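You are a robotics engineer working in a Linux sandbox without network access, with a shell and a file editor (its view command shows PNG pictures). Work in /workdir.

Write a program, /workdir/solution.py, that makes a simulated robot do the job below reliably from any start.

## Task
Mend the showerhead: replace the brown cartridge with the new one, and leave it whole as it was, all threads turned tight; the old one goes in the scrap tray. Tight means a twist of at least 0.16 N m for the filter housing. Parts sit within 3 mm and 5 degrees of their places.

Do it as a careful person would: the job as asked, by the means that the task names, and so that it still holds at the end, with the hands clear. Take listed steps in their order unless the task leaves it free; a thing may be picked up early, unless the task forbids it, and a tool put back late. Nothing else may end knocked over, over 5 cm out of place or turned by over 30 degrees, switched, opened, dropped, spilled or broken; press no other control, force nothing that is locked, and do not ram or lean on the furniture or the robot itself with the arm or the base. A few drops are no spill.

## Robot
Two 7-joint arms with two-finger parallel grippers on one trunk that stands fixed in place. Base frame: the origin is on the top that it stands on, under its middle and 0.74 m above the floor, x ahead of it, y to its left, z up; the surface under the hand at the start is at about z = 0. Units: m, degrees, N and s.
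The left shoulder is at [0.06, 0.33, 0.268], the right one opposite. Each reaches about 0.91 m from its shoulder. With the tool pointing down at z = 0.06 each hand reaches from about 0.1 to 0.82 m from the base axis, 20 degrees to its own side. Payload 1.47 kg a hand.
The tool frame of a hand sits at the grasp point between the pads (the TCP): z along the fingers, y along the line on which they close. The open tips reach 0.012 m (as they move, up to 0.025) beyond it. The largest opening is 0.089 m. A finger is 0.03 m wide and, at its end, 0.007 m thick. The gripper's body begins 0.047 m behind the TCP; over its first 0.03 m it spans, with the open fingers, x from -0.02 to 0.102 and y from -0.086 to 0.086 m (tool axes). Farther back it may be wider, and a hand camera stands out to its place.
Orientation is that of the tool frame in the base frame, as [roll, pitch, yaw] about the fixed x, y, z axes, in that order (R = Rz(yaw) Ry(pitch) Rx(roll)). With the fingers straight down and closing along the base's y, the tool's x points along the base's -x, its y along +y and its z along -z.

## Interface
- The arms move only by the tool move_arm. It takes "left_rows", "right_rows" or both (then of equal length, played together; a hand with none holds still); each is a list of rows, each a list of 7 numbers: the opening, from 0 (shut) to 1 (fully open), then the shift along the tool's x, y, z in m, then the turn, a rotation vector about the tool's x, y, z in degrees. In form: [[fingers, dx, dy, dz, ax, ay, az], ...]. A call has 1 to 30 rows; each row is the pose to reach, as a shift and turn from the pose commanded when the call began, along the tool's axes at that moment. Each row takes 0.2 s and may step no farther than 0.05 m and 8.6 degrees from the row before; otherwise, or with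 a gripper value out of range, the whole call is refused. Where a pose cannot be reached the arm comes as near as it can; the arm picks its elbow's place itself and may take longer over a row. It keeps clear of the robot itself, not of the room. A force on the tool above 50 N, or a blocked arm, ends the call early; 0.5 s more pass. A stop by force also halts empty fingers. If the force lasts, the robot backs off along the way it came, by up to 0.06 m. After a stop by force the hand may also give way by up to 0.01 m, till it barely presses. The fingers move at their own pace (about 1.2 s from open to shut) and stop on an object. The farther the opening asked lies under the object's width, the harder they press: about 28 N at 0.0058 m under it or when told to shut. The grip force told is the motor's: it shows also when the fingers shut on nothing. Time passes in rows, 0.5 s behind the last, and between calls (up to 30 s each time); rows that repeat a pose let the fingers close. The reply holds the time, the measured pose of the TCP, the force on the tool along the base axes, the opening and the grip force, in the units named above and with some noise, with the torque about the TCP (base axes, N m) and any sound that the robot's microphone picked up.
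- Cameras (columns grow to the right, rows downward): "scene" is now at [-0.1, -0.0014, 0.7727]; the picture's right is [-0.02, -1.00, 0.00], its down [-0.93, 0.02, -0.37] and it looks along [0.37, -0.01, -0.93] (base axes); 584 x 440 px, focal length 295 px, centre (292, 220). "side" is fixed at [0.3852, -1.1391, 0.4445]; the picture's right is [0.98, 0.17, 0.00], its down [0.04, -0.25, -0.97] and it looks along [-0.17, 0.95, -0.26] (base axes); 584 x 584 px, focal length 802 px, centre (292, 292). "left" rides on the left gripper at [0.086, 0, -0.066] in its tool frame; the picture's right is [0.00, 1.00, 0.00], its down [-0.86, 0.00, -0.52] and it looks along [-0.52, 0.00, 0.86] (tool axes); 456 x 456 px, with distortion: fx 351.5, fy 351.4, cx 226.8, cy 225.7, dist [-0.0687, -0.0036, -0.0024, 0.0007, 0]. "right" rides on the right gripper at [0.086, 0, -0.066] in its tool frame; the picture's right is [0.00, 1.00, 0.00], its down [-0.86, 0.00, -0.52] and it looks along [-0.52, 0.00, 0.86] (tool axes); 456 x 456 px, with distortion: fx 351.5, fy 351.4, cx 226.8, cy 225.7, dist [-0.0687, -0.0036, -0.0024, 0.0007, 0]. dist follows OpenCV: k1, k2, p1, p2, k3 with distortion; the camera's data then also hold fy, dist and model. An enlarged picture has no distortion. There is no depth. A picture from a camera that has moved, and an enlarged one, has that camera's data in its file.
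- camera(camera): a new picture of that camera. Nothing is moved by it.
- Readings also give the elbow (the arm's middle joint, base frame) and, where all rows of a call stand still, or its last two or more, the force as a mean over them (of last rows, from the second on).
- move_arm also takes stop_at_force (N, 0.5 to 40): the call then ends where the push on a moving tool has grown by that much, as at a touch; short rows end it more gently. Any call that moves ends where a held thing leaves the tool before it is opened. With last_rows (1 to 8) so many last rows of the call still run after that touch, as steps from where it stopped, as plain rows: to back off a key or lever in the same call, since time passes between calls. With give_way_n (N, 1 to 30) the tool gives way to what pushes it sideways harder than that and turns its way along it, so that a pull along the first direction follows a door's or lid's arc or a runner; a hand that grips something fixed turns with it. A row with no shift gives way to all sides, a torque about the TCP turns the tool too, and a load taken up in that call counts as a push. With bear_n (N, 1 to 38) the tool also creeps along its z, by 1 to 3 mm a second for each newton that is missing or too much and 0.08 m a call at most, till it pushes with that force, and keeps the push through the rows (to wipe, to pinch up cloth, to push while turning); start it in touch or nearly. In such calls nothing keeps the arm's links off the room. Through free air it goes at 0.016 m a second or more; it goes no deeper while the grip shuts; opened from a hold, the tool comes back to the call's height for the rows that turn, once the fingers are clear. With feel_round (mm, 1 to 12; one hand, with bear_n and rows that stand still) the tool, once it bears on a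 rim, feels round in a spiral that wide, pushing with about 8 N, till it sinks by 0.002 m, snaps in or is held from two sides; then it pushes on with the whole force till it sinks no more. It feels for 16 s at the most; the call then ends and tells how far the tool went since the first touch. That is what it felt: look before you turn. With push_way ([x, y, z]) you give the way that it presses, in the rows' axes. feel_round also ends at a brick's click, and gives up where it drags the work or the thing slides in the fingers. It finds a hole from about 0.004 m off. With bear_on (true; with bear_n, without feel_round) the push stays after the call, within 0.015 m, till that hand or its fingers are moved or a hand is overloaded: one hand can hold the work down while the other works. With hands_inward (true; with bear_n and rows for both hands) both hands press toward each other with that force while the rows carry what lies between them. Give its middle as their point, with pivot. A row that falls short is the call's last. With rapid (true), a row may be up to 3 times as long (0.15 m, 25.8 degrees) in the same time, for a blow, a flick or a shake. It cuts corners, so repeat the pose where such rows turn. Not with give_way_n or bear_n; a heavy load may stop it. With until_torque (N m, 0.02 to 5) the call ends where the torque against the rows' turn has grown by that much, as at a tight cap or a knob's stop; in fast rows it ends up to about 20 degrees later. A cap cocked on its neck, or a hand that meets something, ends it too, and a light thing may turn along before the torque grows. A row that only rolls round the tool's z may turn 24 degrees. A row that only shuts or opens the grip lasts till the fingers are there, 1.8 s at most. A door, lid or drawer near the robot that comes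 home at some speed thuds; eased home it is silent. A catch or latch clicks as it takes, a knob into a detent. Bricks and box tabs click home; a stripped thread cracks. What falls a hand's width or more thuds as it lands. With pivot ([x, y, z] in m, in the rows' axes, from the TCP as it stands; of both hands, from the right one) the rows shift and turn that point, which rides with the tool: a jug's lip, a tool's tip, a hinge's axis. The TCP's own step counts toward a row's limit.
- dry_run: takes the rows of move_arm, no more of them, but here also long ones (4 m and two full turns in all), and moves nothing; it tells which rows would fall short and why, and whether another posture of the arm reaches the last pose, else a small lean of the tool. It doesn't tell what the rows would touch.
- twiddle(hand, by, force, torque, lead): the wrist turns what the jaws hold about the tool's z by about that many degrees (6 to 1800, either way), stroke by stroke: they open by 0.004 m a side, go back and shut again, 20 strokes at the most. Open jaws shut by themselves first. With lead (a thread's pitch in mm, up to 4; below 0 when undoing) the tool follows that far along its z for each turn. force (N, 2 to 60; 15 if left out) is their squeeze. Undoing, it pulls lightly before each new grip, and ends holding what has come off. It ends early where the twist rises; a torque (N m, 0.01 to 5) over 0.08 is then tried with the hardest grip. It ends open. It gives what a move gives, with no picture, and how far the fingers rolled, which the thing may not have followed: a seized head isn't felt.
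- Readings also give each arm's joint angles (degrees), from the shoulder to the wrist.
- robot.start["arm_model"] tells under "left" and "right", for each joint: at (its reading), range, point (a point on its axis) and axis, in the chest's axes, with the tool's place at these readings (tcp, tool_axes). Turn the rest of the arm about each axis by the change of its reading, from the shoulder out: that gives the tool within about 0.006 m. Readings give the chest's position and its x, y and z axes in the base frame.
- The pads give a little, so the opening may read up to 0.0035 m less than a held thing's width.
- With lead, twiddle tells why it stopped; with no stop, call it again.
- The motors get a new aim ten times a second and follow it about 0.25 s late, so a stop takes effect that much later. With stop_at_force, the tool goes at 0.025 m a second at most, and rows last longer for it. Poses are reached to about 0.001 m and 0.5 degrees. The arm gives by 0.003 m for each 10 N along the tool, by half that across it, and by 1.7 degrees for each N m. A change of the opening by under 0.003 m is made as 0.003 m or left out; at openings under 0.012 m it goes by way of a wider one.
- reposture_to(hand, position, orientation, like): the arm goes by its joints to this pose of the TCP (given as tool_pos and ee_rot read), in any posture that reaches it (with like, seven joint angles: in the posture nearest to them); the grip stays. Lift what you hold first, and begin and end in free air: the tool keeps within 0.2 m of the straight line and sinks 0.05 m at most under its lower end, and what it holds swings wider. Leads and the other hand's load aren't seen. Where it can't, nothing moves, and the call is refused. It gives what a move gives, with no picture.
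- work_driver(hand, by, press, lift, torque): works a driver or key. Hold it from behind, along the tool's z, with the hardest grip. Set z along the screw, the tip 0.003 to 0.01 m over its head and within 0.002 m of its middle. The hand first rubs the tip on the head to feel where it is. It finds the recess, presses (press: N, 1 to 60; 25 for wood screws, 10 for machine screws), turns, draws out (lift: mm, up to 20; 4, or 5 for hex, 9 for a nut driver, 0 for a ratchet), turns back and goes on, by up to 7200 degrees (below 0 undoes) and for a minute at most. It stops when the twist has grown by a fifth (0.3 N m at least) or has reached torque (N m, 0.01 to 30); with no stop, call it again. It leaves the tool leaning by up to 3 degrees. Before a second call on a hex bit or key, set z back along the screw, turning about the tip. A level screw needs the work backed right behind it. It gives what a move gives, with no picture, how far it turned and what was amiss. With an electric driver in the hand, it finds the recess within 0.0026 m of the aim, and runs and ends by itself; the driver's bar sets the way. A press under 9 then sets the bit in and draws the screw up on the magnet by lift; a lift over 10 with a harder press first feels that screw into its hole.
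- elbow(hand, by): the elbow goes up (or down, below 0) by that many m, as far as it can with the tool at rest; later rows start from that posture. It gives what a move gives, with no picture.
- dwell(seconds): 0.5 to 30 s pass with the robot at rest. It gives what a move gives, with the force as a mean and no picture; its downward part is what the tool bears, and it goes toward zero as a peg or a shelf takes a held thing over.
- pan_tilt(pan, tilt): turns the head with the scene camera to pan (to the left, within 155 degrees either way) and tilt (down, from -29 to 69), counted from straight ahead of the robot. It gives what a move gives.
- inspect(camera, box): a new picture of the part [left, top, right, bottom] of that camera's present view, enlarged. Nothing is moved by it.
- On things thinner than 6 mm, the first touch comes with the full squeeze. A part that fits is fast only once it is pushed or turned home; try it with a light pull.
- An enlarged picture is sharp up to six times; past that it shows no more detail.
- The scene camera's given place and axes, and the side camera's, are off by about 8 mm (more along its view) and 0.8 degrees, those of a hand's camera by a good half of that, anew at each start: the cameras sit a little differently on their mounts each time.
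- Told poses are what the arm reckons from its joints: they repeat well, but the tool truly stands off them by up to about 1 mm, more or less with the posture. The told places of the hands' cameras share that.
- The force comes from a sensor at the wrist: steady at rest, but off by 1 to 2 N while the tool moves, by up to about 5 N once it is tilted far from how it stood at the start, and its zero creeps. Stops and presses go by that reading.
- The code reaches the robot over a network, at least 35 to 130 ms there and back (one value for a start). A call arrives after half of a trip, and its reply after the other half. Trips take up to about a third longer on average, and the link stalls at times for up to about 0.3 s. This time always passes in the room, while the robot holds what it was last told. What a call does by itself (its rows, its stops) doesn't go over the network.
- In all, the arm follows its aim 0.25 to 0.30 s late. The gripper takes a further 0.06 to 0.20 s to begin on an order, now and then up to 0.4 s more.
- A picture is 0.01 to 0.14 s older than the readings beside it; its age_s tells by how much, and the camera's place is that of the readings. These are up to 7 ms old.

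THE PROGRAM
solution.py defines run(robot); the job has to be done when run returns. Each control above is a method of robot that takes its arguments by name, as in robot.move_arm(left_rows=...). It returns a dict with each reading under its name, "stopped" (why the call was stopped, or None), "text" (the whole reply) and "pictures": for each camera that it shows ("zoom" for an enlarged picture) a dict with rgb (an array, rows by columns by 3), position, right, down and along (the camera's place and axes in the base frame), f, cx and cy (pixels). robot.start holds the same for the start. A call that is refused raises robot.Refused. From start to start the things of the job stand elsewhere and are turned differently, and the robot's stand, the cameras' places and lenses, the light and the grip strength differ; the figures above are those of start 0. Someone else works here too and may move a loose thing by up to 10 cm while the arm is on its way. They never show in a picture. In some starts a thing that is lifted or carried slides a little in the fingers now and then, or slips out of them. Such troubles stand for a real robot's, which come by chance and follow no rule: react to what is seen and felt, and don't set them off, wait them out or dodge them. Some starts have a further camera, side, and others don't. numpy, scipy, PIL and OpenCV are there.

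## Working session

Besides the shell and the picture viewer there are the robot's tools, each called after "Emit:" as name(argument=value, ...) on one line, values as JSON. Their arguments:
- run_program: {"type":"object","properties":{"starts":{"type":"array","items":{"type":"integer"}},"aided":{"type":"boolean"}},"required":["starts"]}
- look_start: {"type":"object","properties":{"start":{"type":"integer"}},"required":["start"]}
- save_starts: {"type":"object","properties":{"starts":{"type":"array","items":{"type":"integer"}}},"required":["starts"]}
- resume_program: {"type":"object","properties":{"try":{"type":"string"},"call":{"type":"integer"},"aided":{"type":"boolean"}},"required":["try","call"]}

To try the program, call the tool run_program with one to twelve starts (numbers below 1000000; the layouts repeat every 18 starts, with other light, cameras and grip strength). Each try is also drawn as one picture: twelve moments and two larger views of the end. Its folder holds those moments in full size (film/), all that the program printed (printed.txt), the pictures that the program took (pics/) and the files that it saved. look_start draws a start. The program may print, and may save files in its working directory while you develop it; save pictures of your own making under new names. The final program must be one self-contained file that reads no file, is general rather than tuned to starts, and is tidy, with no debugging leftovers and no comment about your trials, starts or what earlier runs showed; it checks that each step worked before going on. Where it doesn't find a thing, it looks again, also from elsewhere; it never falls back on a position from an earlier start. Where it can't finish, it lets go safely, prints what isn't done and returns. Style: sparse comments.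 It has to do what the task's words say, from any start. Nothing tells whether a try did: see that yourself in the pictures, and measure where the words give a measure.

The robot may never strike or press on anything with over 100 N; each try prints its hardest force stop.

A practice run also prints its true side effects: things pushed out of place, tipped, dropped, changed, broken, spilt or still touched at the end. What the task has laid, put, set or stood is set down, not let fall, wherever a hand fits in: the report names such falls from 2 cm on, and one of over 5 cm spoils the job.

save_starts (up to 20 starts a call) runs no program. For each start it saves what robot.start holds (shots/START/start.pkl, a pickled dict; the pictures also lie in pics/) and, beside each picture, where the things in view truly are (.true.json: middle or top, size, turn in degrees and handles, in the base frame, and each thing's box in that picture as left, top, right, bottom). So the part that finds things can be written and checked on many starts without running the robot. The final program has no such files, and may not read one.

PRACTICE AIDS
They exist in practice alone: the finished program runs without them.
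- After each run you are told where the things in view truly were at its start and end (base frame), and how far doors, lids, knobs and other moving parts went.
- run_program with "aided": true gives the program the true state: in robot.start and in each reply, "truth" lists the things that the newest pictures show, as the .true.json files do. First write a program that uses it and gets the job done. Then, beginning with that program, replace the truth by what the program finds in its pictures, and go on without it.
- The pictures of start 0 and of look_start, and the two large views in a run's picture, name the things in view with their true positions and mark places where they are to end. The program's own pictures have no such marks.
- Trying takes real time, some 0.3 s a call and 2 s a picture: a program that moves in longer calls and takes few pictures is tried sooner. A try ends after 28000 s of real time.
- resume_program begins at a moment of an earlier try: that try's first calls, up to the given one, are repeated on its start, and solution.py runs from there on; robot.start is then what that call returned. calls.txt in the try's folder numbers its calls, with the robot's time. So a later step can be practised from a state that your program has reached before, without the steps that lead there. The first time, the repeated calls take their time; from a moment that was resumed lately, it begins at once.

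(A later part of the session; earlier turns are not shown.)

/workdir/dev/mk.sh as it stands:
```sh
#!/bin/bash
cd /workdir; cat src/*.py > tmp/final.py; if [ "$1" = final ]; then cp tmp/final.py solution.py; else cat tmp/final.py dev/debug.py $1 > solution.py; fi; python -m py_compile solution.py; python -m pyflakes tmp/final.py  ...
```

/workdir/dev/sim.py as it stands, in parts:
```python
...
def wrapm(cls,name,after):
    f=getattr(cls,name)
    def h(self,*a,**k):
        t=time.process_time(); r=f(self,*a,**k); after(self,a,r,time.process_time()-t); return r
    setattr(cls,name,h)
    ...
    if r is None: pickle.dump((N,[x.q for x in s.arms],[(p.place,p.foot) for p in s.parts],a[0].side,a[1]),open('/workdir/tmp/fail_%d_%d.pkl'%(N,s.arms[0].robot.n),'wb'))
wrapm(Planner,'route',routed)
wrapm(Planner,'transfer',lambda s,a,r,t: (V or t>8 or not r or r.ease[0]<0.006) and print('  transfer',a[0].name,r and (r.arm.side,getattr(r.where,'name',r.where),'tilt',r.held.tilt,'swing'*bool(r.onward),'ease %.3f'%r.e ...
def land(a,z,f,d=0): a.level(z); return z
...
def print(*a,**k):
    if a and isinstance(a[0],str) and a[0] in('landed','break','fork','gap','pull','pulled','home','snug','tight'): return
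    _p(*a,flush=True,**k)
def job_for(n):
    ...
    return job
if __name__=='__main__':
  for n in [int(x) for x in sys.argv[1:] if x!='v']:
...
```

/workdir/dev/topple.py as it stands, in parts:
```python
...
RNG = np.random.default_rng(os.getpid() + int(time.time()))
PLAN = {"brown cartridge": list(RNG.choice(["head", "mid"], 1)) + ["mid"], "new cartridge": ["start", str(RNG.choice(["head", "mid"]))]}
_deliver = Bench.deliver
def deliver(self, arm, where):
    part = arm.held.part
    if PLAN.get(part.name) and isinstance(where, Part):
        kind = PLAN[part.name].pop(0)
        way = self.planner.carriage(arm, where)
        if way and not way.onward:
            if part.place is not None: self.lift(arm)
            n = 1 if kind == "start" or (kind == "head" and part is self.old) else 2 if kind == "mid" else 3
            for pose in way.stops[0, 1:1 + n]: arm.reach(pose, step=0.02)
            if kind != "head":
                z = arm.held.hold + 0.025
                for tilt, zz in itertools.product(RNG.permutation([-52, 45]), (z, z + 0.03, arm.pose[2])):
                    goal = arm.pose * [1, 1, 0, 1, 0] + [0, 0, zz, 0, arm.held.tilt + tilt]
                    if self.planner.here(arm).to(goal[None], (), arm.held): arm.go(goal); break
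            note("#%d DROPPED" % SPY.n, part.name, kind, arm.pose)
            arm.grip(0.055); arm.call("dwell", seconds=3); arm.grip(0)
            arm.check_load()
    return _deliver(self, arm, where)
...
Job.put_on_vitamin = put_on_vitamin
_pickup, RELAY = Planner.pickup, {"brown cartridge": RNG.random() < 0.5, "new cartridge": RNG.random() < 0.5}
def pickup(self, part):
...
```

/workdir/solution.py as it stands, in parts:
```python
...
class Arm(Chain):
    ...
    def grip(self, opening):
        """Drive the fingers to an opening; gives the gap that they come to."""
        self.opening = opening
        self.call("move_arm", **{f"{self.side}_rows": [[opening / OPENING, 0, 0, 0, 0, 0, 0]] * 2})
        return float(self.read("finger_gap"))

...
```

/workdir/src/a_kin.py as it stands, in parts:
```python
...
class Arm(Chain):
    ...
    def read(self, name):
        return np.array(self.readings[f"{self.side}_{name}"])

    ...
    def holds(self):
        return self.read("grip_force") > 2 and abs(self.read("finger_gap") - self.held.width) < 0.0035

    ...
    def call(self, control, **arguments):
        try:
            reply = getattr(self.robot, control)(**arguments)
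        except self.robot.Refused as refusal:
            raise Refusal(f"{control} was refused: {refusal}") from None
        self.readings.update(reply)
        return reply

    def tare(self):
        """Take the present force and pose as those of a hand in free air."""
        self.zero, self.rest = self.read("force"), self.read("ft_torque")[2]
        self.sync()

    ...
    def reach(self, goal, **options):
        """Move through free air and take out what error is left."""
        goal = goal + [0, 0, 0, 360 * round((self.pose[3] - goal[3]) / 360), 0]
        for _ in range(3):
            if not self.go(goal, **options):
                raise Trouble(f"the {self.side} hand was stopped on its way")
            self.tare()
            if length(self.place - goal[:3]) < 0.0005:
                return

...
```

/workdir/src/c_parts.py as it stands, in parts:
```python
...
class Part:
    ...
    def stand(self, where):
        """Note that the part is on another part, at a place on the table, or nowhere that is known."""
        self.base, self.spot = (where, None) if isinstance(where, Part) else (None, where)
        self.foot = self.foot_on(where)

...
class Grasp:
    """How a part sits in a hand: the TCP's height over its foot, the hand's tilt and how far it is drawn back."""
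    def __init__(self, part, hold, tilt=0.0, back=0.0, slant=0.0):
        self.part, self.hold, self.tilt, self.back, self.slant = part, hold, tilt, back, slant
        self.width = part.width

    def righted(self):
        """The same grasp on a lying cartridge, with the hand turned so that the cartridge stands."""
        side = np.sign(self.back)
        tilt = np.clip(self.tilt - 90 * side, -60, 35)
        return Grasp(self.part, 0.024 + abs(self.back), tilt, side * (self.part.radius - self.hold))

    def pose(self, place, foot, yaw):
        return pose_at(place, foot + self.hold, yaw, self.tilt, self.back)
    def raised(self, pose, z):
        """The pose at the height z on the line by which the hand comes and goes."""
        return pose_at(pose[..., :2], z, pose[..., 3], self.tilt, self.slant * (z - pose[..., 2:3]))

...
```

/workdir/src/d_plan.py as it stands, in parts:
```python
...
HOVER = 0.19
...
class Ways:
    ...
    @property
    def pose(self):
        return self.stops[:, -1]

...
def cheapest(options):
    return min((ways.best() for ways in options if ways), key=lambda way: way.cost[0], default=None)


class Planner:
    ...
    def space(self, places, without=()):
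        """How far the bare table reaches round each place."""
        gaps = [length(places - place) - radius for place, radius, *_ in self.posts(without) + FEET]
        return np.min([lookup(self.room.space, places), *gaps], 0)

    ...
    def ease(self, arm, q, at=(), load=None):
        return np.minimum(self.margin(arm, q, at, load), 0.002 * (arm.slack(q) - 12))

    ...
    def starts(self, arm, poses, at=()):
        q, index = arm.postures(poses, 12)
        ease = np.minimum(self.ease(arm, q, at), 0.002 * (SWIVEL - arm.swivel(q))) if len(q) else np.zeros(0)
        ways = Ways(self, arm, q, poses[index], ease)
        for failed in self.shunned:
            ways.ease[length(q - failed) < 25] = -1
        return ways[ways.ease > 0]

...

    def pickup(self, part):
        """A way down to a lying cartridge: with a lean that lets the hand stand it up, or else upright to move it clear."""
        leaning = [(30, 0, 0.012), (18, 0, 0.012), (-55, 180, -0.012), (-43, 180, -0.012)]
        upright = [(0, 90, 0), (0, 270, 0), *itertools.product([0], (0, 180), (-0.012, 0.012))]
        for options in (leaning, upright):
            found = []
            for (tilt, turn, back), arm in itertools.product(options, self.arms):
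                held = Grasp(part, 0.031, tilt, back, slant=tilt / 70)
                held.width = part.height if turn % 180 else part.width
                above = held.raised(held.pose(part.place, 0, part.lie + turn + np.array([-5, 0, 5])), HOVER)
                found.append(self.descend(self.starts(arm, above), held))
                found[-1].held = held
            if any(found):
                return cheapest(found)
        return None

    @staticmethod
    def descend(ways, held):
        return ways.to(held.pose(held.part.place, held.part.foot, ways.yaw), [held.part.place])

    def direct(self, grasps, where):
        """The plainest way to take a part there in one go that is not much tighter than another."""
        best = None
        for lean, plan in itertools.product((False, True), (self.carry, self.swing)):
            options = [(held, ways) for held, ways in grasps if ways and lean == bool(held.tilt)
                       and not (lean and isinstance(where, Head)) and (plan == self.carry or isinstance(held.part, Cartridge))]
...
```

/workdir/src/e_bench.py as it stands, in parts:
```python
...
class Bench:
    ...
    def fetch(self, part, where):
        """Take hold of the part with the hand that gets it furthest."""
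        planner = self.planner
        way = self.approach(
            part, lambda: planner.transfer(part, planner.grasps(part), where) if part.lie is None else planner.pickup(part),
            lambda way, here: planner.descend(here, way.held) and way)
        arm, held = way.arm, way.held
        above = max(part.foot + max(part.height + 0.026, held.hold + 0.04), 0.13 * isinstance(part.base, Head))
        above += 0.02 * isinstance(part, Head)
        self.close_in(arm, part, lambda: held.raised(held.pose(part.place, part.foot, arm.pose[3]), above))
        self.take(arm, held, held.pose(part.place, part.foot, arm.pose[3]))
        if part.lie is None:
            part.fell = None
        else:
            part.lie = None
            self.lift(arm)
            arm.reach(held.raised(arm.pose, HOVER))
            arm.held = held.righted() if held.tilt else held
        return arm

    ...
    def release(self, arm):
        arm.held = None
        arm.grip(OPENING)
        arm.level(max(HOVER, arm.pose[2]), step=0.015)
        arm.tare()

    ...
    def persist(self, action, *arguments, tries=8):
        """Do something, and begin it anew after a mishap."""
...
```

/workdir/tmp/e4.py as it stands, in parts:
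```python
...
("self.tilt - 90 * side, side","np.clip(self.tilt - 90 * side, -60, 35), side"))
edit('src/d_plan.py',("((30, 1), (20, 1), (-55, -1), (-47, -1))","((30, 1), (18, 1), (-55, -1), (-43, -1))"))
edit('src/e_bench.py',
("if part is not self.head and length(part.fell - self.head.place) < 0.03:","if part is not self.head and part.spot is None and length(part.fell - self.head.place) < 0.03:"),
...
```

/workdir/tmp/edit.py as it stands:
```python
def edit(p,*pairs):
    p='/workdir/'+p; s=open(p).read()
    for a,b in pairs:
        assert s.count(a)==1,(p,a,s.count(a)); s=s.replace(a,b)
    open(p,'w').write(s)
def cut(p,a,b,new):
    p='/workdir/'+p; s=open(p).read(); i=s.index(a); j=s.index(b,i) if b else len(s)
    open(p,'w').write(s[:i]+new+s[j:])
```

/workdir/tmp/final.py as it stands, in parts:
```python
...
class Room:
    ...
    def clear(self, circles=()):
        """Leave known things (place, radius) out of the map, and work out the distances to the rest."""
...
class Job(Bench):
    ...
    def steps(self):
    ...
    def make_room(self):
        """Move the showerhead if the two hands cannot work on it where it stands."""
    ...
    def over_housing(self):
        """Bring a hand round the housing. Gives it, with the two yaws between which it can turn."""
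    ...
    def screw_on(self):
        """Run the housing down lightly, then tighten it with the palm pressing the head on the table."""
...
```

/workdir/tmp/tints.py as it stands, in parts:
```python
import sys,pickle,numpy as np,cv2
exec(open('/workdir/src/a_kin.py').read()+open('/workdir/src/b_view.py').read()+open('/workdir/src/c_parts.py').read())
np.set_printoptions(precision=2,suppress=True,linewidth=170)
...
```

```bash
cd /workdir && for s in 47 45; do echo "=== $s"; awk -F'[# ]+' '{print}' runs/043_start$s/log.txt | tail -n $([ $s = 47 ] && echo 48 || echo 110) | cut -c1-260; done
```

```text
=== 47
  #322 move_arm ['stops so far: 5, the hardest at 69 N']
  #323 move_arm ['stops so far: 5, the hardest at 69 N']
#323 transfer brown cartridge None 22.7s
#323 transfer brown cartridge ('right', array([0.28, 0.34]), 'tilt', 15.0, '', 'ease 0.021', array([-429., -429., -419., -408., -408., -408.]), array([0.0865, 0.0587, 0.0587, 0.0587, 0.0437, 0.19  ])) 0.0s
  #324 move_arm ['stops so far: 5, the hardest at 69 N']
  #325 move_arm ['stops so far: 6, the hardest at 69 N', 'stopped in row 1 (right hand): the force on the tool passed its limit at 55 N (the readings are from after the stop); the commanded pose is now the measured one']
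#325 Trying again: the right hand was stopped on its way.
  #326 move_arm ['stops so far: 6, the hardest at 69 N']
  #327 move_arm ['stops so far: 6, the hardest at 69 N']
#327 transfer brown cartridge None 23.6s
#327 transfer brown cartridge ('right', array([0.28, 0.34]), 'tilt', 15.0, '', 'ease 0.020', array([-429., -429., -418., -408., -408., -408.]), array([0.0861, 0.0587, 0.0587, 0.0587, 0.0437, 0.19  ])) 0.0s
  #328 move_arm ['stops so far: 6, the hardest at 69 N']
  #329 move_arm ['stops so far: 7, the hardest at 69 N', 'stopped in row 1 (right hand): the arm was blocked (hand on something outside); the commanded pose is now the measured one']
#329 Trying again: the right hand was stopped on its way.
  #330 move_arm ['stops so far: 7, the hardest at 69 N']
  #331 move_arm ['stops so far: 7, the hardest at 69 N']
#331 transfer brown cartridge None 21.3s
#331 transfer brown cartridge ('right', array([0.28, 0.34]), 'tilt', 15.0, '', 'ease 0.018', array([-428., -428., -418., -408., -408., -408.]), array([0.0863, 0.0587, 0.0587, 0.0587, 0.0437, 0.19  ])) 0.0s
  #332 move_arm ['stops so far: 7, the hardest at 69 N']
  #333 move_arm ['stops so far: 8, the hardest at 69 N', 'stopped in row 1 (right hand): the force on the tool passed its limit at 58 N (the readings are from after the stop); the commanded pose is now the measured one']
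#333 Stopped: the right hand was stopped on its way. Not done: put the brown cartridge in the scrap tray; put in the new cartridge; press the new cartridge home; put back the vitamin cartridge and the strainer; put on the filter housing; screw the filter housi
  #334 move_arm ['stops so far: 8, the hardest at 69 N']
  #335 move_arm ['stops so far: 8, the hardest at 69 N']
  #336 move_arm ['stops so far: 8, the hardest at 69 N']
#336 transfer brown cartridge ('right', array([0.28, 0.34]), 'tilt', 15.0, '', 'ease 0.017', array([-428., -428., -418., -408., -408., -408.]), array([0.0864, 0.0587, 0.0587, 0.0587, 0.0437, 0.19  ])) 0.0s
  #337 move_arm ['stops so far: 8, the hardest at 69 N']
  #338 move_arm ['stops so far: 9, the hardest at 69 N', 'stopped in row 1 (right hand): the force on the tool passed its limit at 52 N (the readings are from after the stop); the commanded pose is now the measured one']
  #339 move_arm ['stops so far: 9, the hardest at 69 N']
#339   twist -0.22 yaw -427.4 [  4.4  17.2 -31.1]
  #340 move_arm ['stops so far: 9, the hardest at 69 N']
#340   twist -0.16 yaw -427.4 [  2.   11.1 -26.3]
  #341 move_arm ['stops so far: 9, the hardest at 69 N']
#341   twist -0.13 yaw -427.4 [  2.    9.2 -23.1]
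  #342 move_arm ['stops so far: 9, the hardest at 69 N']
#342   twist -0.08 yaw -427.4 [  0.9   6.6 -19.8]
  #343 move_arm ['stops so far: 9, the hardest at 69 N']
  #344 move_arm ['stops so far: 9, the hardest at 69 N']
  #345 move_arm ['stops so far: 9, the hardest at 69 N']
  #346 move_arm ['stops so far: 9, the hardest at 69 N']
  #347 move_arm ['stops so far: 9, the hardest at 69 N']
  #348 move_arm ['stops so far: 9, the hardest at 69 N']
  #349 move_arm ['stops so far: 9, the hardest at 69 N']
  #350 move_arm ['stops so far: 9, the hardest at 69 N']
#350 land right brown cartridge z 0.0437 d 33.6 [-1.9 -6.   2.3]
  #351 move_arm ['stops so far: 9, the hardest at 69 N']
  #352 move_arm ['right hand out of reach, approached as far as the arm can: row 5 (row 5: the arm is stretched; short by 0.008 m and 0.0 degrees)', 'stops so far: 9, the hardest at 69 N']
  #353 move_arm ['stops so far: 9, the hardest at 69 N']
peak MB 274 cpu 264
=== 45
#165 locate spray head right [ 0.1542 -0.0026] err [ 0.2 -0.6] z 0.203 0
#170 transfer vitamin cartridge ('right', array([0.19, 0.16]), 'tilt', 0, '', 'ease 0.032', array([-408., -408., -420., -432., -432., -432.]), array([0.0985, 0.1195, 0.1195, 0.1195, 0.0265, 0.19  ])) 0.1s
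#183 land right vitamin cartridge z 0.0265 d -0.1 [-0.1  0.8  2.6]
#189 locate vitamin cartridge right [0.1903 0.1591] err [ 0.3 -0.9] z 0.256 0
#191 route right 2 0.0s
#193 route left 3 0.1s
#201 begin left [   0.1498   -0.0065    0.1905 -144.0022   14.8003] dq 4.0 ease 0.024 None
#201 route right 2 0.0s
#208 begin right [   0.2271    0.0494    0.1601 -323.5299   44.5   ] dq 1.0 ease 0.024 None
#209 locate spray head left [ 0.155  -0.0022] err [ 1.  -0.2] z 0.235 0
#222 land right None z 0.0425 d -2.1 [-0.5 -0.1  6.4]
#237 transfer brown cartridge ('left', 'scrap tray', 'tilt', 15.0, 'swing', 'ease 0.028', array([-144., -144.]), array([0.1498, 0.19  ])) 0.3s
#237 transfer brown cartridge ('left', 'scrap tray', 'tilt', 15.0, 'swing', 'ease 0.028', array([-144., -144.]), array([0.1498, 0.19  ])) 0.3s
#238 route right 2 0.0s
#242 route left 4 0.1s
#245 REFUSED reposture_to it found no way there; nothing moved left L [76.7, -5.2, -15.0, 123.6, -70.2, 12.2, -50.2] R [98.2, -8.0, -54.4, 100.6, -13.8, 79.6, 58.8] like [87.1, 14.4, -30.8, 106.2, -99.6, -22.2, -53.2]
#245 route left 4 0.1s
#253 begin left [   0.0372   -0.1844    0.1895 -300.0489   14.8001] dq 2.0 ease 0.028 None
#254 locate scrap tray left [ 0.033  -0.1915] err [-1.  -3.5] z 0.234 None
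     held brown cartridge back,side,z [ -6.4  -0.  -16.5] tilt 1
#261 land left brown cartridge z 0.0469 d 0.9 [-0.4 -0.7  4. ]
#268 locate brown cartridge left [ 0.033  -0.1921] err [ 0.  -0.1] z 0.235 0
#268 transfer new cartridge ('right', 'spray head', 'tilt', 0, '', 'ease 0.023', array([324., 324., 324., 354., 384., 384., 384.]), array([0.19 , 0.042, 0.113, 0.113, 0.113, 0.066, 0.19 ])) 1.8s
#269 route left 4 0.4s
#276 route right 2 0.0s
#281 begin right [   0.0736    0.1704    0.1902 -396.399     0.3   ] dq 4.0 ease 0.023 None
#282 locate new cartridge right [0.074  0.1684] err [ 1.  -0.6] z 0.255 0
#284 locate new cartridge right [0.0736 0.1686] err [ 0.6 -0.4] z 0.147 0
#288 transfer new cartridge ('right', 'spray head', 'tilt', 0, '', 'ease 0.026', array([-396., -396., -366., -336., -336., -336.]), array([0.042, 0.113, 0.113, 0.113, 0.066, 0.19 ])) 0.1s
#293 DROPPED new cartridge start [   0.0744    0.1691    0.067  -396.3      45.    ]
#296 SLIP right new cartridge hand [   0.0744    0.1691    0.067  -396.3      45.    ] gap 0.0 t 454.2
      right [('new cartridge', [0.085, 0.162, 0.021], 90, None)]
      scene [('new cartridge', [0.085, 0.162, 0.021], 90, None)]
#298 Trying again: the new cartridge slipped out of the fingers.
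#302 route right 2 0.0s
#306 locate new cartridge right None err None z 0.432 90 lie None 0.3s
#306 route right 2 0.0s
#310 locate new cartridge right [0.0898 0.1695] err [0.8 0.5] z 0.378 90 lie 320 1.3s
#310 pickup 320 ('right', 0, 'ease 0.029') 0.3s
#311 route right 2 0.0s
#314 begin right [   0.0899    0.1696    0.1902 -125.0998   -0.1   ] dq 2.0 ease 0.029 None
#315 locate new cartridge right [0.0908 0.1685] err [ 1.8 -0.5] z 0.256 90 lie 320 0.7s
#319 locate new cartridge right [0.0878 0.1685] err [-1.2 -0.5] z 0.146 90 lie 320 0.8s
#324 took lying 0 0.054 0 0.056
#328 transfer new cartridge ('right', array([0.1, 0.1]), 'tilt', 0, '', 'ease 0.019', array([-125., -125., -195., -264., -264., -264.]), array([0.1899, 0.046 , 0.046 , 0.046 , 0.031 , 0.19  ])) 0.1s
#339 land right new cartridge z 0.0310 d 0.4 [ 0.2 -0.1  3.1]
#345 locate new cartridge right [0.1063 0.0986] err [ 6.3 -0.4] z 0.256 90 lie 180 0.7s
#345 pickup 180 ('right', 0, 'ease 0.028') 0.4s
#347 begin right [   0.1063    0.0984    0.1903 -264.8993    0.4   ] dq 1.0 ease 0.028 None
#348 locate new cartridge right [0.1003 0.0986] err [ 0.3 -0.4] z 0.255 90 lie 180 0.8s
#352 locate new cartridge right [0.1013 0.0986] err [ 1.3 -0.4] z 0.145 90 lie 180 0.8s
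#357 took lying 0 0.054 0 0.0552
#361 transfer new cartridge ('right', array([0.07, 0.13]), 'tilt', 0, '', 'ease 0.020', array([-265., -265., -240., -216., -216., -216.]), array([0.1901, 0.046 , 0.046 , 0.046 , 0.031 , 0.19  ])) 0.1s
#379 land right new cartridge z 0.0310 d 0.2 [0.4 0.9 2.7]
#385 locate new cartridge right [0.0699 0.1302] err [-0.1  0.2] z 0.256 90 lie 230 0.8s
#385 pickup 230 ('right', 0, 'ease 0.033') 0.3s
#386 route right 3 0.0s
#391 begin right [   0.0769    0.14      0.19   -304.9998    0.1   ] dq 5.0 ease 0.033 None
#392 locate new cartridge right [0.0719 0.1322] err [1.9 2.2] z 0.255 90 lie 230 0.8s
#396 locate new cartridge right [0.0729 0.1312] err [2.9 1.2] z 0.145 90 lie 230 0.8s
#401 took lying 0 0.041 0.012 0.0404
#404 transfer new cartridge ('right', array([0.01, 0.16]), 'tilt', 0, '', 'ease 0.020', array([-305., -305., -320., -336., -336., -336.]), array([0.1902, 0.046 , 0.046 , 0.046 , 0.031 , 0.19  ])) 0.1s
#415 land right new cartridge z 0.0310 d -0.4 [-0.3  0.7  3. ]
#420 locate new cartridge right [0.0128 0.159 ] err [ 3.8 -1. ] z 0.256 90 lie 210 0.8s
#420 pickup 210 ('right', 0, 'ease 0.030') 0.2s
#421 route right 2 0.0s
#423 begin right [   0.0236    0.1643    0.1902 -335.1      -0.1   ] dq 1.0 ease 0.030 None
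#424 locate new cartridge right [0.0118 0.16  ] err [ 2.8 -0. ] z 0.256 90 lie 210 0.8s
#428 locate new cartridge right [0.0118 0.161 ] err [2.8 1. ] z 0.145 90 lie 200 0.5s
#431 took lying 0 0.041 0.012 0.0404
#435 transfer new cartridge ('right', array([0.07, 0.16]), 'tilt', 0, '', 'ease 0.021', array([-335., -335., -324., -312., -312., -312.]), array([0.1895, 0.046 , 0.046 , 0.046 , 0.031 , 0.19  ])) 0.0s
#449 land right new cartridge z 0.0310 d -0.1 [0.1 0.9 3. ]
#454 locate new cartridge right [0.0715 0.1584] err [4.5 1.4] z 0.257 90 lie 230 0.7s
#454 pickup 230 ('right', 0, 'ease 0.032') 0.2s
#458 begin right [   0.0623    0.1499    0.1905 -314.8002    0.1   ] dq 1.0 ease 0.032 None
#459 locate new cartridge right [0.0685 0.1564] err [ 1.5 -0.6] z 0.256 90 lie 230 0.8s
#463 locate new cartridge right [0.0695 0.1574] err [2.5 0.4] z 0.147 90 lie 230 0.8s
#468 took lying 0 0.041 -0.012 0.0408
#472 transfer new cartridge ('right', array([0.01, 0.16]), 'tilt', 0, '', 'ease 0.013', array([-315., -315., -350., -384., -384., -384.]), array([0.19 , 0.046, 0.046, 0.046, 0.031, 0.19 ])) 0.1s
#484 land right new cartridge z 0.0310 d 0.3 [-0.1  0.8  3. ]
#489 locate new cartridge right [0.0097 0.1601] err [ 2.7 -0.9] z 0.256 90 lie 150 0.8s
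#489 pickup 150 ('right', 0, 'ease 0.021') 0.2s
#490 route right 2 0.0s
#492 begin right [   0.0209    0.1551    0.1903 -385.2993   -0.4   ] dq 2.0 ease 0.021 None
#493 locate new cartridge right [0.0097 0.1581] err [ 2.7 -2.9] z 0.257 90 lie 160 0.9s
#497 locate new cartridge right [0.0107 0.1581] err [ 3.7 -2.9] z 0.146 90 lie 160 0.8s
#502 took lying 0 0.041 0.012 0.0404
#506 transfer new cartridge ('right', array([0.07, 0.16]), 'tilt', 0, '', 'ease 0.020', array([-386., -386., -385., -384., -384., -384.]), array([0.19 , 0.046, 0.046, 0.046, 0.031, 0.19 ])) 0.0s
#520 land right new cartridge z 0.0310 d -0.1 [0.2 0.7 2.8]
#525 locate new cartridge right [0.0695 0.159 ] err [ 2.5 -2. ] z 0.256 90 lie 160 0.5s
#525 pickup 160 ('right', 0, 'ease 0.031') 0.2s
#526 route right 2 0.0s
#529 begin right [   0.08     0.154    0.19  -385.1     -0.   ] dq 1.0 ease 0.031 None
#530 locate new cartridge right [0.0695 0.159 ] err [ 2.5 -2. ] z 0.255 90 lie 160 0.5s
#534 locate new cartridge right [0.0705 0.159 ] err [ 3.5 -2. ] z 0.145 90 lie 160 0.6s
#537 took lying 0 0.041 0.012 0.0408
#540 transfer new cartridge ('right', array([0.01, 0.16]), 'tilt', 0, '', 'ease 0.018', array([-385., -385., -385., -384., -384., -384.]), array([0.1899, 0.046 , 0.046 , 0.046 , 0.031 , 0.19  ])) 0.1s
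#556 land right new cartridge z 0.0310 d 0.0 [0.  0.  3.3]
#561 locate new cartridge right [0.0081 0.1596] err [ 2.1 -2.4] z 0.256 90 lie 160 0.7s
#561 pickup 160 ('right', 0, 'ease 0.020') 0.2s
#562 route right 2 0.0s
#566 begin right [   0.0191    0.1543    0.1894 -384.9009   -0.1   ] dq 3.0 ease 0.020 None
#567 locate new cartridge right [0.0081 0.1596] err [ 2.1 -2.4] z 0.255 90 lie 160 0.8s
#571 locate new cartridge right [0.0091 0.1606] err [ 3.1 -1.4] z 0.146 90 lie 150 0.7s
#576 took lying 0 0.041 0.012 0.0404
#579 transfer new cartridge ('right', array([0.07, 0.16]), 'tilt', 0, '', 'ease 0.020', array([-385., -385., -384., -384., -384., -384.]), array([0.1897, 0.046 , 0.046 , 0.046 , 0.031 , 0.19  ])) 0.1s
#591 land right new cartridge z 0.0310 d -0.2 [-0.2  0.9  3. ]
#596 locate new cartridge right [0.0696 0.1581] err [ 2.6 -2.9] z 0.256 90 lie 160 0.8s
#596 Stopped: the new cartridge would not go to its place. Not done: put in the new cartridge; press the new cartridge home; put back the vitamin cartridge and the strainer; put on the filter housing; screw the filter housing tight; stand the showerhead in its
peak MB 285 cpu 97
```

View /workdir/runs/043_start47/film.png

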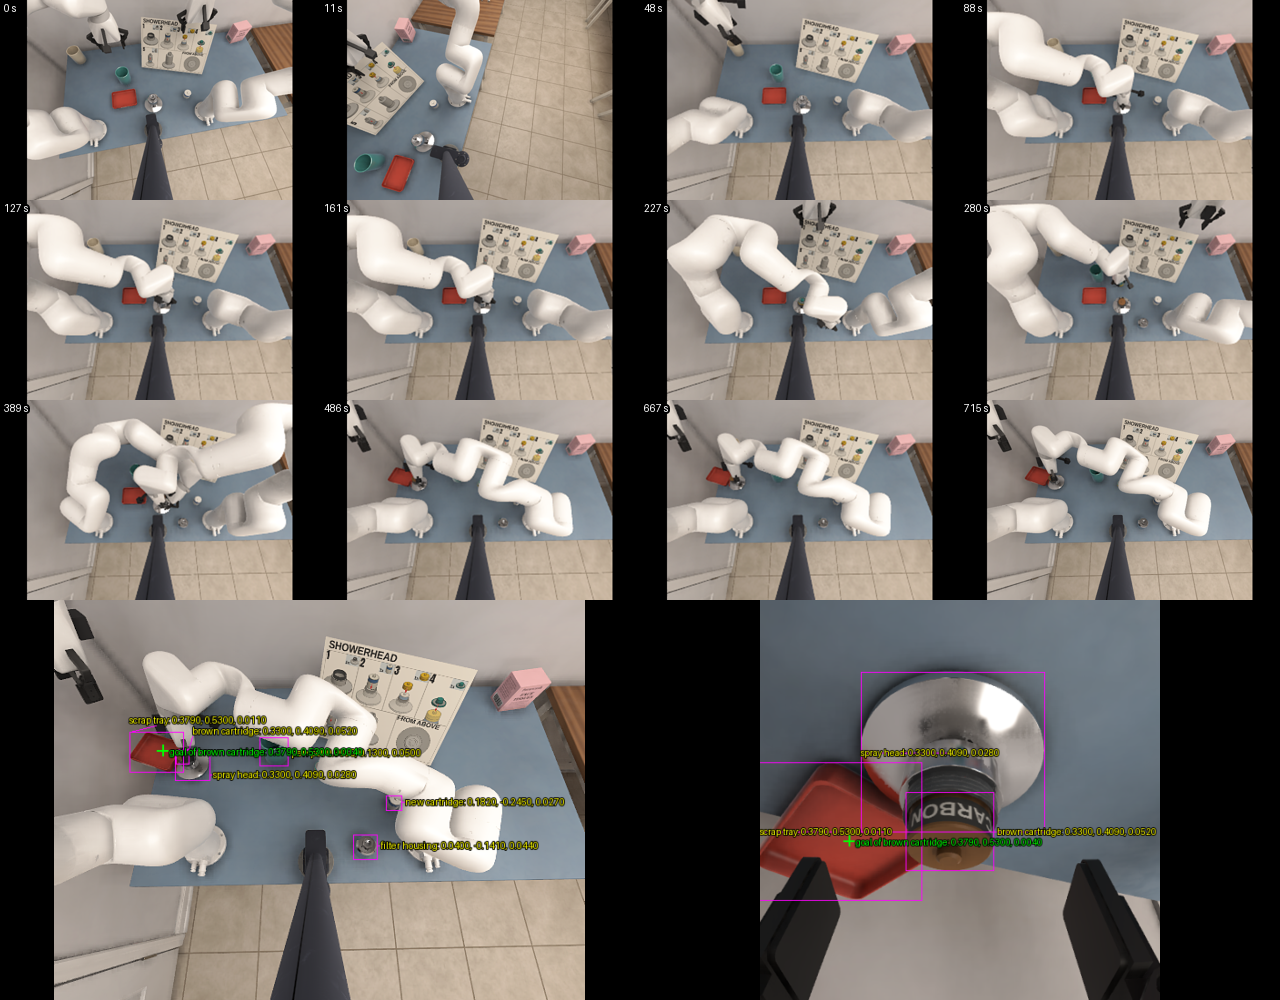

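```bash
cd /workdir && grep -n "" runs/043_start47/log.txt | sed -n '/^[0-9]*:#2[0-9][0-9] /,$p' | head -52 | cut -c1-300; echo; tail -n 26 runs/043_start43/log.txt | cut -c1-250 | uniq;  echo; sed -n '/#14[0-9]/,$p' runs/043_start39/log.txt | grep -v route | cut -c1-250 | uniq
```

```text
42:#200 REFUSED reposture_to it found no way there; nothing moved left L [40.1, 34.7, 34.5, 79.1, -10.3, 108.9, 5.9] R [88.8, -15.1, -11.0, 137.2, -10.5, 71.1, -24.6] like [41.8, 47.6, 41.0, 73.1, -13.2, 111.8, 24.0]
43:#200 route left None [array([ 40.,  35.,  34.,  79., -10., 109.,   6.]), array([ 89., -15., -11., 137., -10.,  71., -25.])] [ 42.  48.  41.  73. -13. 112.  24.] 1 3.8s
44:#200 route right 6 0.6s
45:#208 route left 2 0.0s
46:#211 begin left [  0.2064  -0.1032   0.1599 -59.8295  44.8   ] dq 1.0 ease 0.016 None
47:#211 route right 5 0.5s
48:#217 REFUSED reposture_to it found no way there; nothing moved right L [42.5, 46.9, 39.6, 73.4, -12.3, 111.4, 23.4] R [66.3, -44.9, 11.3, 133.3, 9.4, 94.1, -50.5] like [91.8, -15.3, -13.6, 137.3, -11.4, 71.2, -24.0]
49:#217 route right None [array([ 42.,  47.,  40.,  73., -12., 111.,  23.]), array([ 66., -45.,  11., 133.,   9.,  94., -50.])] [ 92. -15. -14. 137. -11.  71. -24.] 1 4.2s
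50:#217 route left 3 0.1s
51:#220 route right 2 0.0s
52:#222 begin right [   0.1598   -0.0195    0.1899 -252.0257   14.9   ] dq 3.0 ease 0.016 None
53:#222 route left 3 0.1s
54:#228 begin left [  0.2059  -0.1028   0.1594 -60.0586  45.0002] dq 0.0 ease 0.016 None
55:#229 locate spray head right [ 0.1614 -0.0258] err [-0.6  0.2] z 0.233 0
56:#237 land left None z 0.0425 d -1.7 [0.  1.4 6. ]
57:#251 transfer brown cartridge ('right', 'scrap tray', 'tilt', 15.0, '', 'ease 0.033', array([-252., -252., -246., -240., -240., -240.]), array([0.1492, 0.1147, 0.1147, 0.1147, 0.0477, 0.19  ])) 0.1s
58:#251 route left 5 0.1s
59:#252 REFUSED reposture_to it found no way there; nothing moved left L [42.5, 46.7, 39.5, 73.7, -12.2, 111.2, 23.5] R [85.4, -11.7, -7.8, 141.5, -10.5, 63.5, -24.2] like [48.0, 37.6, 32.3, 76.7, -8.8, 106.3, -10.5]
60:#252 route left 5 0.1s
61:#260 DROPPED brown cartridge head [   0.1591   -0.02      0.1149 -252.0259   15.    ]
62:#263 transfer brown cartridge ('right', 'scrap tray', 'tilt', 15.0, '', 'ease 0.033', array([-252., -252., -246., -240., -240., -240.]), array([0.1149, 0.1147, 0.1147, 0.1147, 0.0477, 0.19  ])) 0.1s
63:#270 locate scrap tray right None err None z 0.157 None
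64:     held brown cartridge back,side,z [-12.3   0.3 -36.4] tilt 6
65:#270 route left 3 0.0s
66:#275 locate scrap tray left [0.2565 0.2665] err [ 0.5 -2.5] z 0.452 None
67:     held brown cartridge back,side,z [-13.1   0.9 -35.9] tilt 6
68:#275 transfer brown cartridge ('right', 'scrap tray', 'tilt', 15.0, '', 'ease 0.023', array([-240., -240., -300., -360., -360., -360.]), array([0.1144, 0.0807, 0.0807, 0.0807, 0.0477, 0.19  ])) 0.1s
69:#275 route left 2 0.0s
70:#287 locate scrap tray right None err None z 0.126 None
71:     held brown cartridge back,side,z [-21.    0.1 -25.8] tilt 2
72:#287 route left 2 0.0s
73:#289 locate scrap tray left [0.3255 0.3715] err [ 1.5 -2.5] z 0.440 None
74:     held brown cartridge back,side,z [-21.3   0.3 -25.6] tilt 2
75:#289 transfer brown cartridge ('right', 'scrap tray', 'tilt', 15.0, '', 'ease 0.027', array([-360., -360., -396., -432., -432., -432.]), array([0.0828, 0.0807, 0.0807, 0.0807, 0.0477, 0.19  ])) 0.2s
76:#289 route left 2 0.0s
77:#300 locate scrap tray right None err None z 0.125 None
78:     held brown cartridge back,side,z [-21.4   0.1 -25. ] tilt 2
79:#300 route left 2 0.0s
80:#302 locate scrap tray left [0.371 0.507] err [1. 0.] z 0.468 None
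81:     held brown cartridge back,side,z [-21.3   0.1 -25.5] tilt 2
82:#302 transfer brown cartridge None 26.8s
83:#302 transfer brown cartridge ('right', array([0.28, 0.34]), 'tilt', 15.0, '', 'ease 0.029', array([-432., -432., -432., -432., -432., -432.]), array([0.081 , 0.0587, 0.0587, 0.0587, 0.0437, 0.19  ])) 0.0s
84:  #305 move_arm ['stops so far: 1, the hardest at 69 N', 'stopped in row 1 (right hand): the force on the tool passed its limit at 69 N (the readings are from after the stop); the commanded pose is now the measured one']
85:#305 Trying again: the right hand was stopped on its way.
86:  #306 move_arm ['stops so far: 1, the hardest at 69 N']
87:  #307 move_arm ['stops so far: 1, the hardest at 69 N']
88:#307 transfer brown cartridge None 29.0s
89:#307 transfer brown cartridge ('right', array([0.28, 0.34]), 'tilt', 15.0, '', 'ease 0.031', array([-431., -431., -432., -432., -432., -432.]), array([0.0893, 0.0587, 0.0587, 0.0587, 0.0437, 0.19  ])) 0.0s
90:  #308 move_arm ['stops so far: 1, the hardest at 69 N']
91:  #309 move_arm ['stops so far: 2, the hardest at 69 N', 'stopped in row 1 (right hand): the force on the tool passed its limit at 58 N (the readings are from after the stop); the commanded pose is now the measured one']
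92:#309 Trying again: the right hand was stopped on its way.
93:  #310 move_arm ['stops so far: 2, the hardest at 69 N']

#229 locate spray head left [0.1268 0.041 ] err [-0.2 -0. ] z 0.226 0
#241 land right None z 0.0425 d -0.3 [-0.4 -2.2  8.1]
#256 transfer brown cartridge ('left', 'scrap tray', 'tilt', 15.0, '', 'ease 0.012', array([240., 240., 312., 384., 384., 384.]), array([0.1496, 0.1638, 0.1638, 0.1638, 0.0468, 0.19  ])) 0.1s
#256 route right 2 0.0s
#262 DROPPED brown cartridge mid [  0.104   -0.0751   0.0978 312.3218  60.    ]
#265 SLIP left brown cartridge hand [  0.104   -0.0751   0.0978 312.3218  60.    ] gap 0.0 t 408.5
      left [('strainer', [0.132, 0.161, 0.026], 0, None), ('brown cartridge', [0.11, -0.084, 0.021], 90, None)]
      scene [('strainer', [0.132, 0.161, 0.026], 0, None), ('brown cartridge', [0.11, -0.084, 0.021], 90, None)]
#267 Trying again: the brown cartridge slipped out of the fingers.
#271 route left 2 0.0s
#274 locate brown cartridge left [ 0.1096 -0.0844] err [-0.4 -0.4] z 0.490 90 lie 310 0.9s
#274 pickup 310 None 0.5s
#274 Trying again: no hand can get at the brown cartridge.
#278 pickup 310 None 0.5s
#278 Trying again: no hand can get at the brown cartridge.
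#282 pickup 310 None 0.4s
#282 Trying again: no hand can get at the brown cartridge.
#286 pickup 310 None 0.4s
#286 Trying again: no hand can get at the brown cartridge.
#290 pickup 310 None 0.4s
#290 Trying again: no hand can get at the brown cartridge.
#294 pickup 310 None 0.5s
#294 Trying again: no hand can get at the brown cartridge.
#298 pickup 310 None 0.4s
#298 Stopped: no hand can get at the brown cartridge. Not done: put the brown cartridge in the scrap tray; put in the new cartridge; press the new cartridge home; put back the vitamin cartridge and the strainer; put on the filter housing; screw the f
peak MB 268 cpu 47

#143 transfer filter housing ('left', array([ 0.22, -0.26]), 'tilt', 0, '', 'ease 0.027', array([ 24.,  24.,   0., -24., -24., -24.]), array([0.1085, 0.176 , 0.176 , 0.176 , 0.055 , 0.19  ])) 0.1s
#145 SLIP left filter housing hand [ 0.1096 -0.1516  0.176  24.      0.    ] gap 0.0528 t 229.4
      left [('filter housing', [0.108, -0.152, 0.097], 0, None)]
      scene [('filter housing', [0.108, -0.152, 0.097], 0, None)]
#147 Trying again: the filter housing slipped out of the fingers.
#151 transfer filter housing ('left', array([ 0.22, -0.26]), 'tilt', 0, '', 'ease 0.022', array([24., 24., 24., 12.,  0.,  0.,  0.]), array([0.19  , 0.1085, 0.176 , 0.176 , 0.176 , 0.055 , 0.19  ])) 0.6s
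#155 begin left [ 0.1099 -0.1515  0.1895 24.     -0.    ] dq 5.0 ease 0.022 None
#156 locate spray head left [ 0.11   -0.1522] err [ 2.  -0.2] z 0.260 0
#159 locate spray head left [ 0.1098 -0.1524] err [ 1.8 -0.4] z 0.237 0
#164 transfer filter housing ('left', array([ 0.22, -0.26]), 'tilt', 0, '', 'ease 0.027', array([ 24.,  24.,   0., -24., -24., -24.]), array([0.1085, 0.176 , 0.176 , 0.176 , 0.055 , 0.19  ])) 0.0s
#179 land left filter housing z 0.0550 d 0.5 [ 0.2 -0.8  2.3]
#182 locate filter housing left [ 0.2208 -0.2599] err [ 1.8 -0.9] z 0.261 0
#182 transfer vitamin cartridge ('left', array([ 0.22, -0.17]), 'tilt', 0, '', 'ease 0.014', array([312., 312., 312., 312., 312., 312., 312.]), array([0.19  , 0.0985, 0.1195, 0.1195, 0.1195, 0.0265, 0.19  ])) 0.4s
#186 begin left [  0.1096  -0.152    0.1902 -47.9014   0.4   ] dq 3.0 ease 0.014 None
#187 locate spray head left [ 0.1098 -0.1542] err [ 1.8 -2.2] z 0.260 0
#191 locate spray head left [ 0.1094 -0.1536] err [ 1.4 -1.6] z 0.209 0
#194 transfer vitamin cartridge ('left', array([ 0.22, -0.17]), 'tilt', 0, '', 'ease 0.014', array([-48., -48., -48., -48., -48., -48.]), array([0.0985, 0.1195, 0.1195, 0.1195, 0.0265, 0.19  ])) 0.0s
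#209 land left vitamin cartridge z 0.0265 d 0.0 [-0.5 -0.6  3.7]
#214 locate vitamin cartridge left [ 0.2202 -0.1703] err [ 1.2 -1.3] z 0.261 0
#221 begin left [   0.1038   -0.1556    0.1898 -155.9741   15.    ] dq 3.0 ease 0.025 None
#226 begin right [ 0.1912 -0.1169  0.16   24.1    44.9   ] dq 3.0 ease 0.025 None
#227 locate spray head left [ 0.1074 -0.1546] err [-0.6 -2.6] z 0.235 0
#236 land right None z 0.0425 d 0.3 [-0.9 -0.1  6.5]
#250 transfer brown cartridge ('left', 'scrap tray', 'tilt', 15.0, '', 'ease 0.012', array([-156., -156., -114.,  -72.,  -72.,  -72.]), array([0.1496, 0.1655, 0.1655, 0.1655, 0.0485, 0.19  ])) 0.2s
#255 DROPPED brown cartridge head [   0.1015   -0.1574    0.1663 -155.9469   15.4001]
#258 SLIP left brown cartridge hand [   0.1015   -0.1574    0.1663 -155.9469   15.4001] gap 0.0 t 372.1
      left [('strainer', [0.219, -0.168, 0.026], 0, None), ('brown cartridge', [0.109, -0.144, 0.073], 28, None)]
      scene [('strainer', [0.219, -0.168, 0.026], 0, None), ('brown cartridge', [0.109, -0.144, 0.073], 28, None)]
#260 Trying again: the brown cartridge slipped out of the fingers.
#264 transfer brown cartridge ('left', array([ 0.28, -0.11]), 'tilt', 0, '', 'ease 0.027', array([204., 204., 204., 210., 216., 216., 216.]), array([0.19 , 0.079, 0.126, 0.126, 0.126, 0.055, 0.19 ])) 3.7s
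#267 begin left [   0.1075   -0.1543    0.19   -156.1       0.1   ] dq 1.0 ease 0.027 None
#268 locate spray head left [ 0.107  -0.1546] err [-2.  -2.6] z 0.260 0
#272 locate spray head left [ 0.108  -0.1544] err [-1.  -2.4] z 0.200 0
#282 OFF left 24 [80.9, -0.8, -2.2, 111.6, 8.8, 63.5, -67.6] [ 57.  -1.  22. 111.   9.  64. -68.]
#285 locate brown cartridge left None err None z 0.478 16 lie None 0.3s
#288 locate brown cartridge left None err None z 0.501 16 lie None 0.5s
#294 locate brown cartridge left None err None z 0.390 16 lie None 0.8s
#297 locate brown cartridge left None err None z 0.514 16 lie None 0.8s
#302 locate brown cartridge left None err None z 0.478 16 lie None 0.6s
#305 locate brown cartridge right None err None z 0.483 16 lie None 0.7s
#308 locate brown cartridge right None err None z 0.412 16 lie None 0.7s
#310 locate brown cartridge right None err None z 0.424 16 lie None 0.8s
#314 locate brown cartridge right None err None z 0.498 16 lie None 1.1s
#316 locate brown cartridge right None err None z 0.505 16 lie None 2.0s
#320 locate brown cartridge right None err None z 0.461 16 lie None 3.0s
#324 locate brown cartridge left None err None z 0.513 16 lie None 2.9s
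#328 locate brown cartridge right None err None z 0.502 16 lie None 2.5s
#333 locate brown cartridge right None err None z 0.482 16 lie None 2.5s
#335 locate brown cartridge left None err None z 0.485 16 lie None 2.4s
#339 locate brown cartridge right None err None z 0.437 16 lie None 3.1s
#339 Stopped: the brown cartridge was lost. Not done: put the brown cartridge in the scrap tray; put in the new cartridge; press the new cartridge home; put back the vitamin cartridge and the strainer; put on the filter housing; screw the filter hous
peak MB 271 cpu 91
```

```bash
cd /workdir && cat > tmp/e.py <<'EOF'
exec(open('/workdir/tmp/edit.py').read())
edit('src/a_kin.py',('''and abs(self.read("finger_gap") - self.held.width) < 0.0035''','''and -0.0035 < self.read("finger_gap") - self.held.width < 0.01'''),
('''        """Move through free air and take out what error is left."""
''','''        """Move through free air, warily if downward, and take out what error is left."""
        if goal[2] < self.pose[2] - 0.005:
            options["stop_at_force"] = 12
'''))
cut('src/d_plan.py','    def pickup(self, part):','    @staticmethod\n    def descend','''    def pickup(self, part):
        """A way down to a lying cartridge: one that lets the hand stand it up, or else one to move it clear."""
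        leaning = [(30, 0, 0.012), (15, 0, 0.012), (-55, 180, -0.012), (-43, 180, -0.012)]
        others = [(0, 0, -0.012), (0, 90, 0), (0, 270, 0), (0, 180, 0.012), (0, 180, -0.012)]
        for options in (leaning, [(0, 0, 0.012)], others):
            found = []
            for (tilt, turn, back), arm in itertools.product(options, self.arms):
                held = Grasp(part, 0.031, tilt, back, slant=tilt / 70)
                held.width, held.rights = part.height if turn % 180 else part.width, options is not others
                above = held.raised(held.pose(part.place, 0, part.lie + turn + np.arange(-18, 19, 6)), HOVER)
                found.append(self.descend(self.starts(arm, above), held))
                found[-1].held = held
            if any(found):
                return cheapest(found)
        return None

''')
edit('src/c_parts.py',("        self.width = part.width\n","        self.width, self.rights = part.width, False\n"),("-60, 35)","-65, 35)"))
edit('src/e_bench.py',("held.righted() if held.tilt else held","held.righted() if held.rights else held"))
EOF
python tmp/e.py; cat > dev/simlie.py <<'EOF'
"""offline: how often a lying cartridge gets stood up. python dev/simlie.py layouts"""
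import sys; L=[int(x) for x in sys.argv[1:]]; sys.argv=['x']
exec(open('/workdir/dev/sim.py').read().split("if __name__")[0].replace("wrapm(Planner,'route',routed)","").replace("(V or t>8 or not r or r.ease[0]<0.006)","False"))
rng=np.random.default_rng(0)
for n in L:
    job=job_for(n); job.screw_on=lambda: job.release(job.over_housing()[0]); job.unscrew=lambda:(job.make_room(),job.screw_on())
    for name,step in job.steps()[:4]: step()
    P,new=job.planner,job.new; a,b=new.place,job.head.place; q0=dict(job.arms[0].robot.q); res=[]
    for trial in range(10):
        while True:
            place=a+(b-a)*rng.random()+rng.normal(0,0.04,2); new.stand(None)
            if P.space(place[None])[0]>0.024: break
        job.arms[0].robot.q=dict(q0); job.call('dwell')
        for x in job.arms: x.held=None; x.tare()
        new.stand(place); new.fell=place; new.lie=rng.uniform(0,360); s=''; t=time.process_time()
        try:
            for k in range(4):
                lie=new.lie; arm=job.persist(job.fetch,new,job.head,tries=2); held=arm.held; yaw=arm.pose[3]
                s+='%d'%held.tilt if held.tilt else 'r'
                job.persist(job.deliver,arm,None,tries=2)
                if held.tilt: s+='+'; break
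                new.lie=lie+arm.pose[3]-yaw
        except Trouble as e: s+='!'+str(e)[:14]
        res.append(s+'(%.0fs)'%(time.process_time()-t))
    print(n,*res)
EOF
cd dev; export OMP_NUM_THREADS=1 OPENBLAS_NUM_THREADS=1; (timeout 560 python simlie.py 0 7 9 13 2>&1 | grep -v Trying) & (timeout 560 python simlie.py 6 11 16 3 2>&1 | grep -v Trying); wait
```

```text
6 !no hand can ge(0s) r-65+(4s) r-65+(2s) -65+(1s) !no hand can ge(0s) -65+(1s) -60+(1s) -65+(1s) -65+(1s) -65+(1s)
11 -65+(1s) -65+(1s) -60+(1s) -65+(1s) r-65+(2s) -65+(1s) r-65+(2s) -65+(1s) -65+(1s) -65+(1s)
16 -65+(1s) -60+(1s) -65+(0s) -65+(1s) -60+(0s) -65+(1s) -60+(6s) -65+(0s) -65+(1s) -65+(1s)
3 35+(1s) -65+(1s) r-65+(3s) !no hand can ge(1s) !no hand can ge(1s) -65+(20s) !no hand can ge(0s) !no hand can ge(1s) !no hand can ge(1s) -65+(2s)
0 rr-65+(5s) -65+(2s) !no hand can ge(0s) 35+(1s) r35+(7s) -65+(1s) -65+(1s) -65+(2s) 35+(1s) r-65+(3s)
7 -65+(1s) r-65+(4s) -60+(1s) r-65+(2s) -65+(1s) -65+(1s) -65+(1s) -65+(1s) -65+(1s) rr-65+(3s)
9 -65+(4s) -65+(2s) -65+(1s) -65+(1s) -65+(2s) -65+(1s) r-65+(3s) !no hand can ge(0s) -65+(1s) -65+(2s)
13 -65+(1s) -65+(1s) 35+(1s) -65+(1s) 35+(1s) 35+(1s) -65+(1s) r-65+(2s) r-65+(2s) 35+(1s)
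```

```bash
cd /workdir && cat > tmp/e.py <<'EOF'
exec(open('/workdir/tmp/edit.py').read())
edit('src/d_plan.py',(", (0, 180, 0.012), (0, 180, -0.012)]",", (0, 180, -0.012)]"),
("held.width, held.rights = part.height if turn % 180 else part.width, options is not others","held.width = part.height if turn % 180 else part.width"))
edit('src/c_parts.py',("        self.width, self.rights = part.width, False\n","        self.width = part.width\n"))
cut('src/c_parts.py','    def righted(self):','    def pose(self','''    def righted(self):
        """The same grasp on a lying cartridge, with the hand turned to stand it up if it can turn nearly that far."""
        side = 1 if self.back > 0 else -1
        tilt, back = self.tilt - 90 * side, side * (self.part.radius - self.hold)
        return Grasp(self.part, 0.036, np.clip(tilt, -65, 35), back) if tilt < 50 else self

''')
edit('src/e_bench.py',("held.righted() if held.rights else held","held.righted()"))
edit('dev/topple.py',('''arm.call("dwell", seconds=3); arm.grip(0)''','''arm.call("dwell", seconds=3); arm.held.width = 1'''),
('''RNG.random() < 0.5, "new cartridge": RNG.random() < 0.5}''','''RNG.random() < 0.8, "new cartridge": RNG.random() < 0.8}'''),
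('''["start", str(RNG.choice(["head", "mid"]))]''','''["start", str(RNG.choice(["head", "mid"]))]'''))
EOF
python tmp/e.py; dev/mk.sh dev/topple.py; tail -3 solution.py
```

```text
1786 tmp/final.py
    if held.part.lie is not None:
        RELAY[held.part.name] = False; note("#%d took lying" % SPY.n, held.tilt, held.width, held.back, arm.read("finger_gap"))
Bench.take = staticmethod(take)
```

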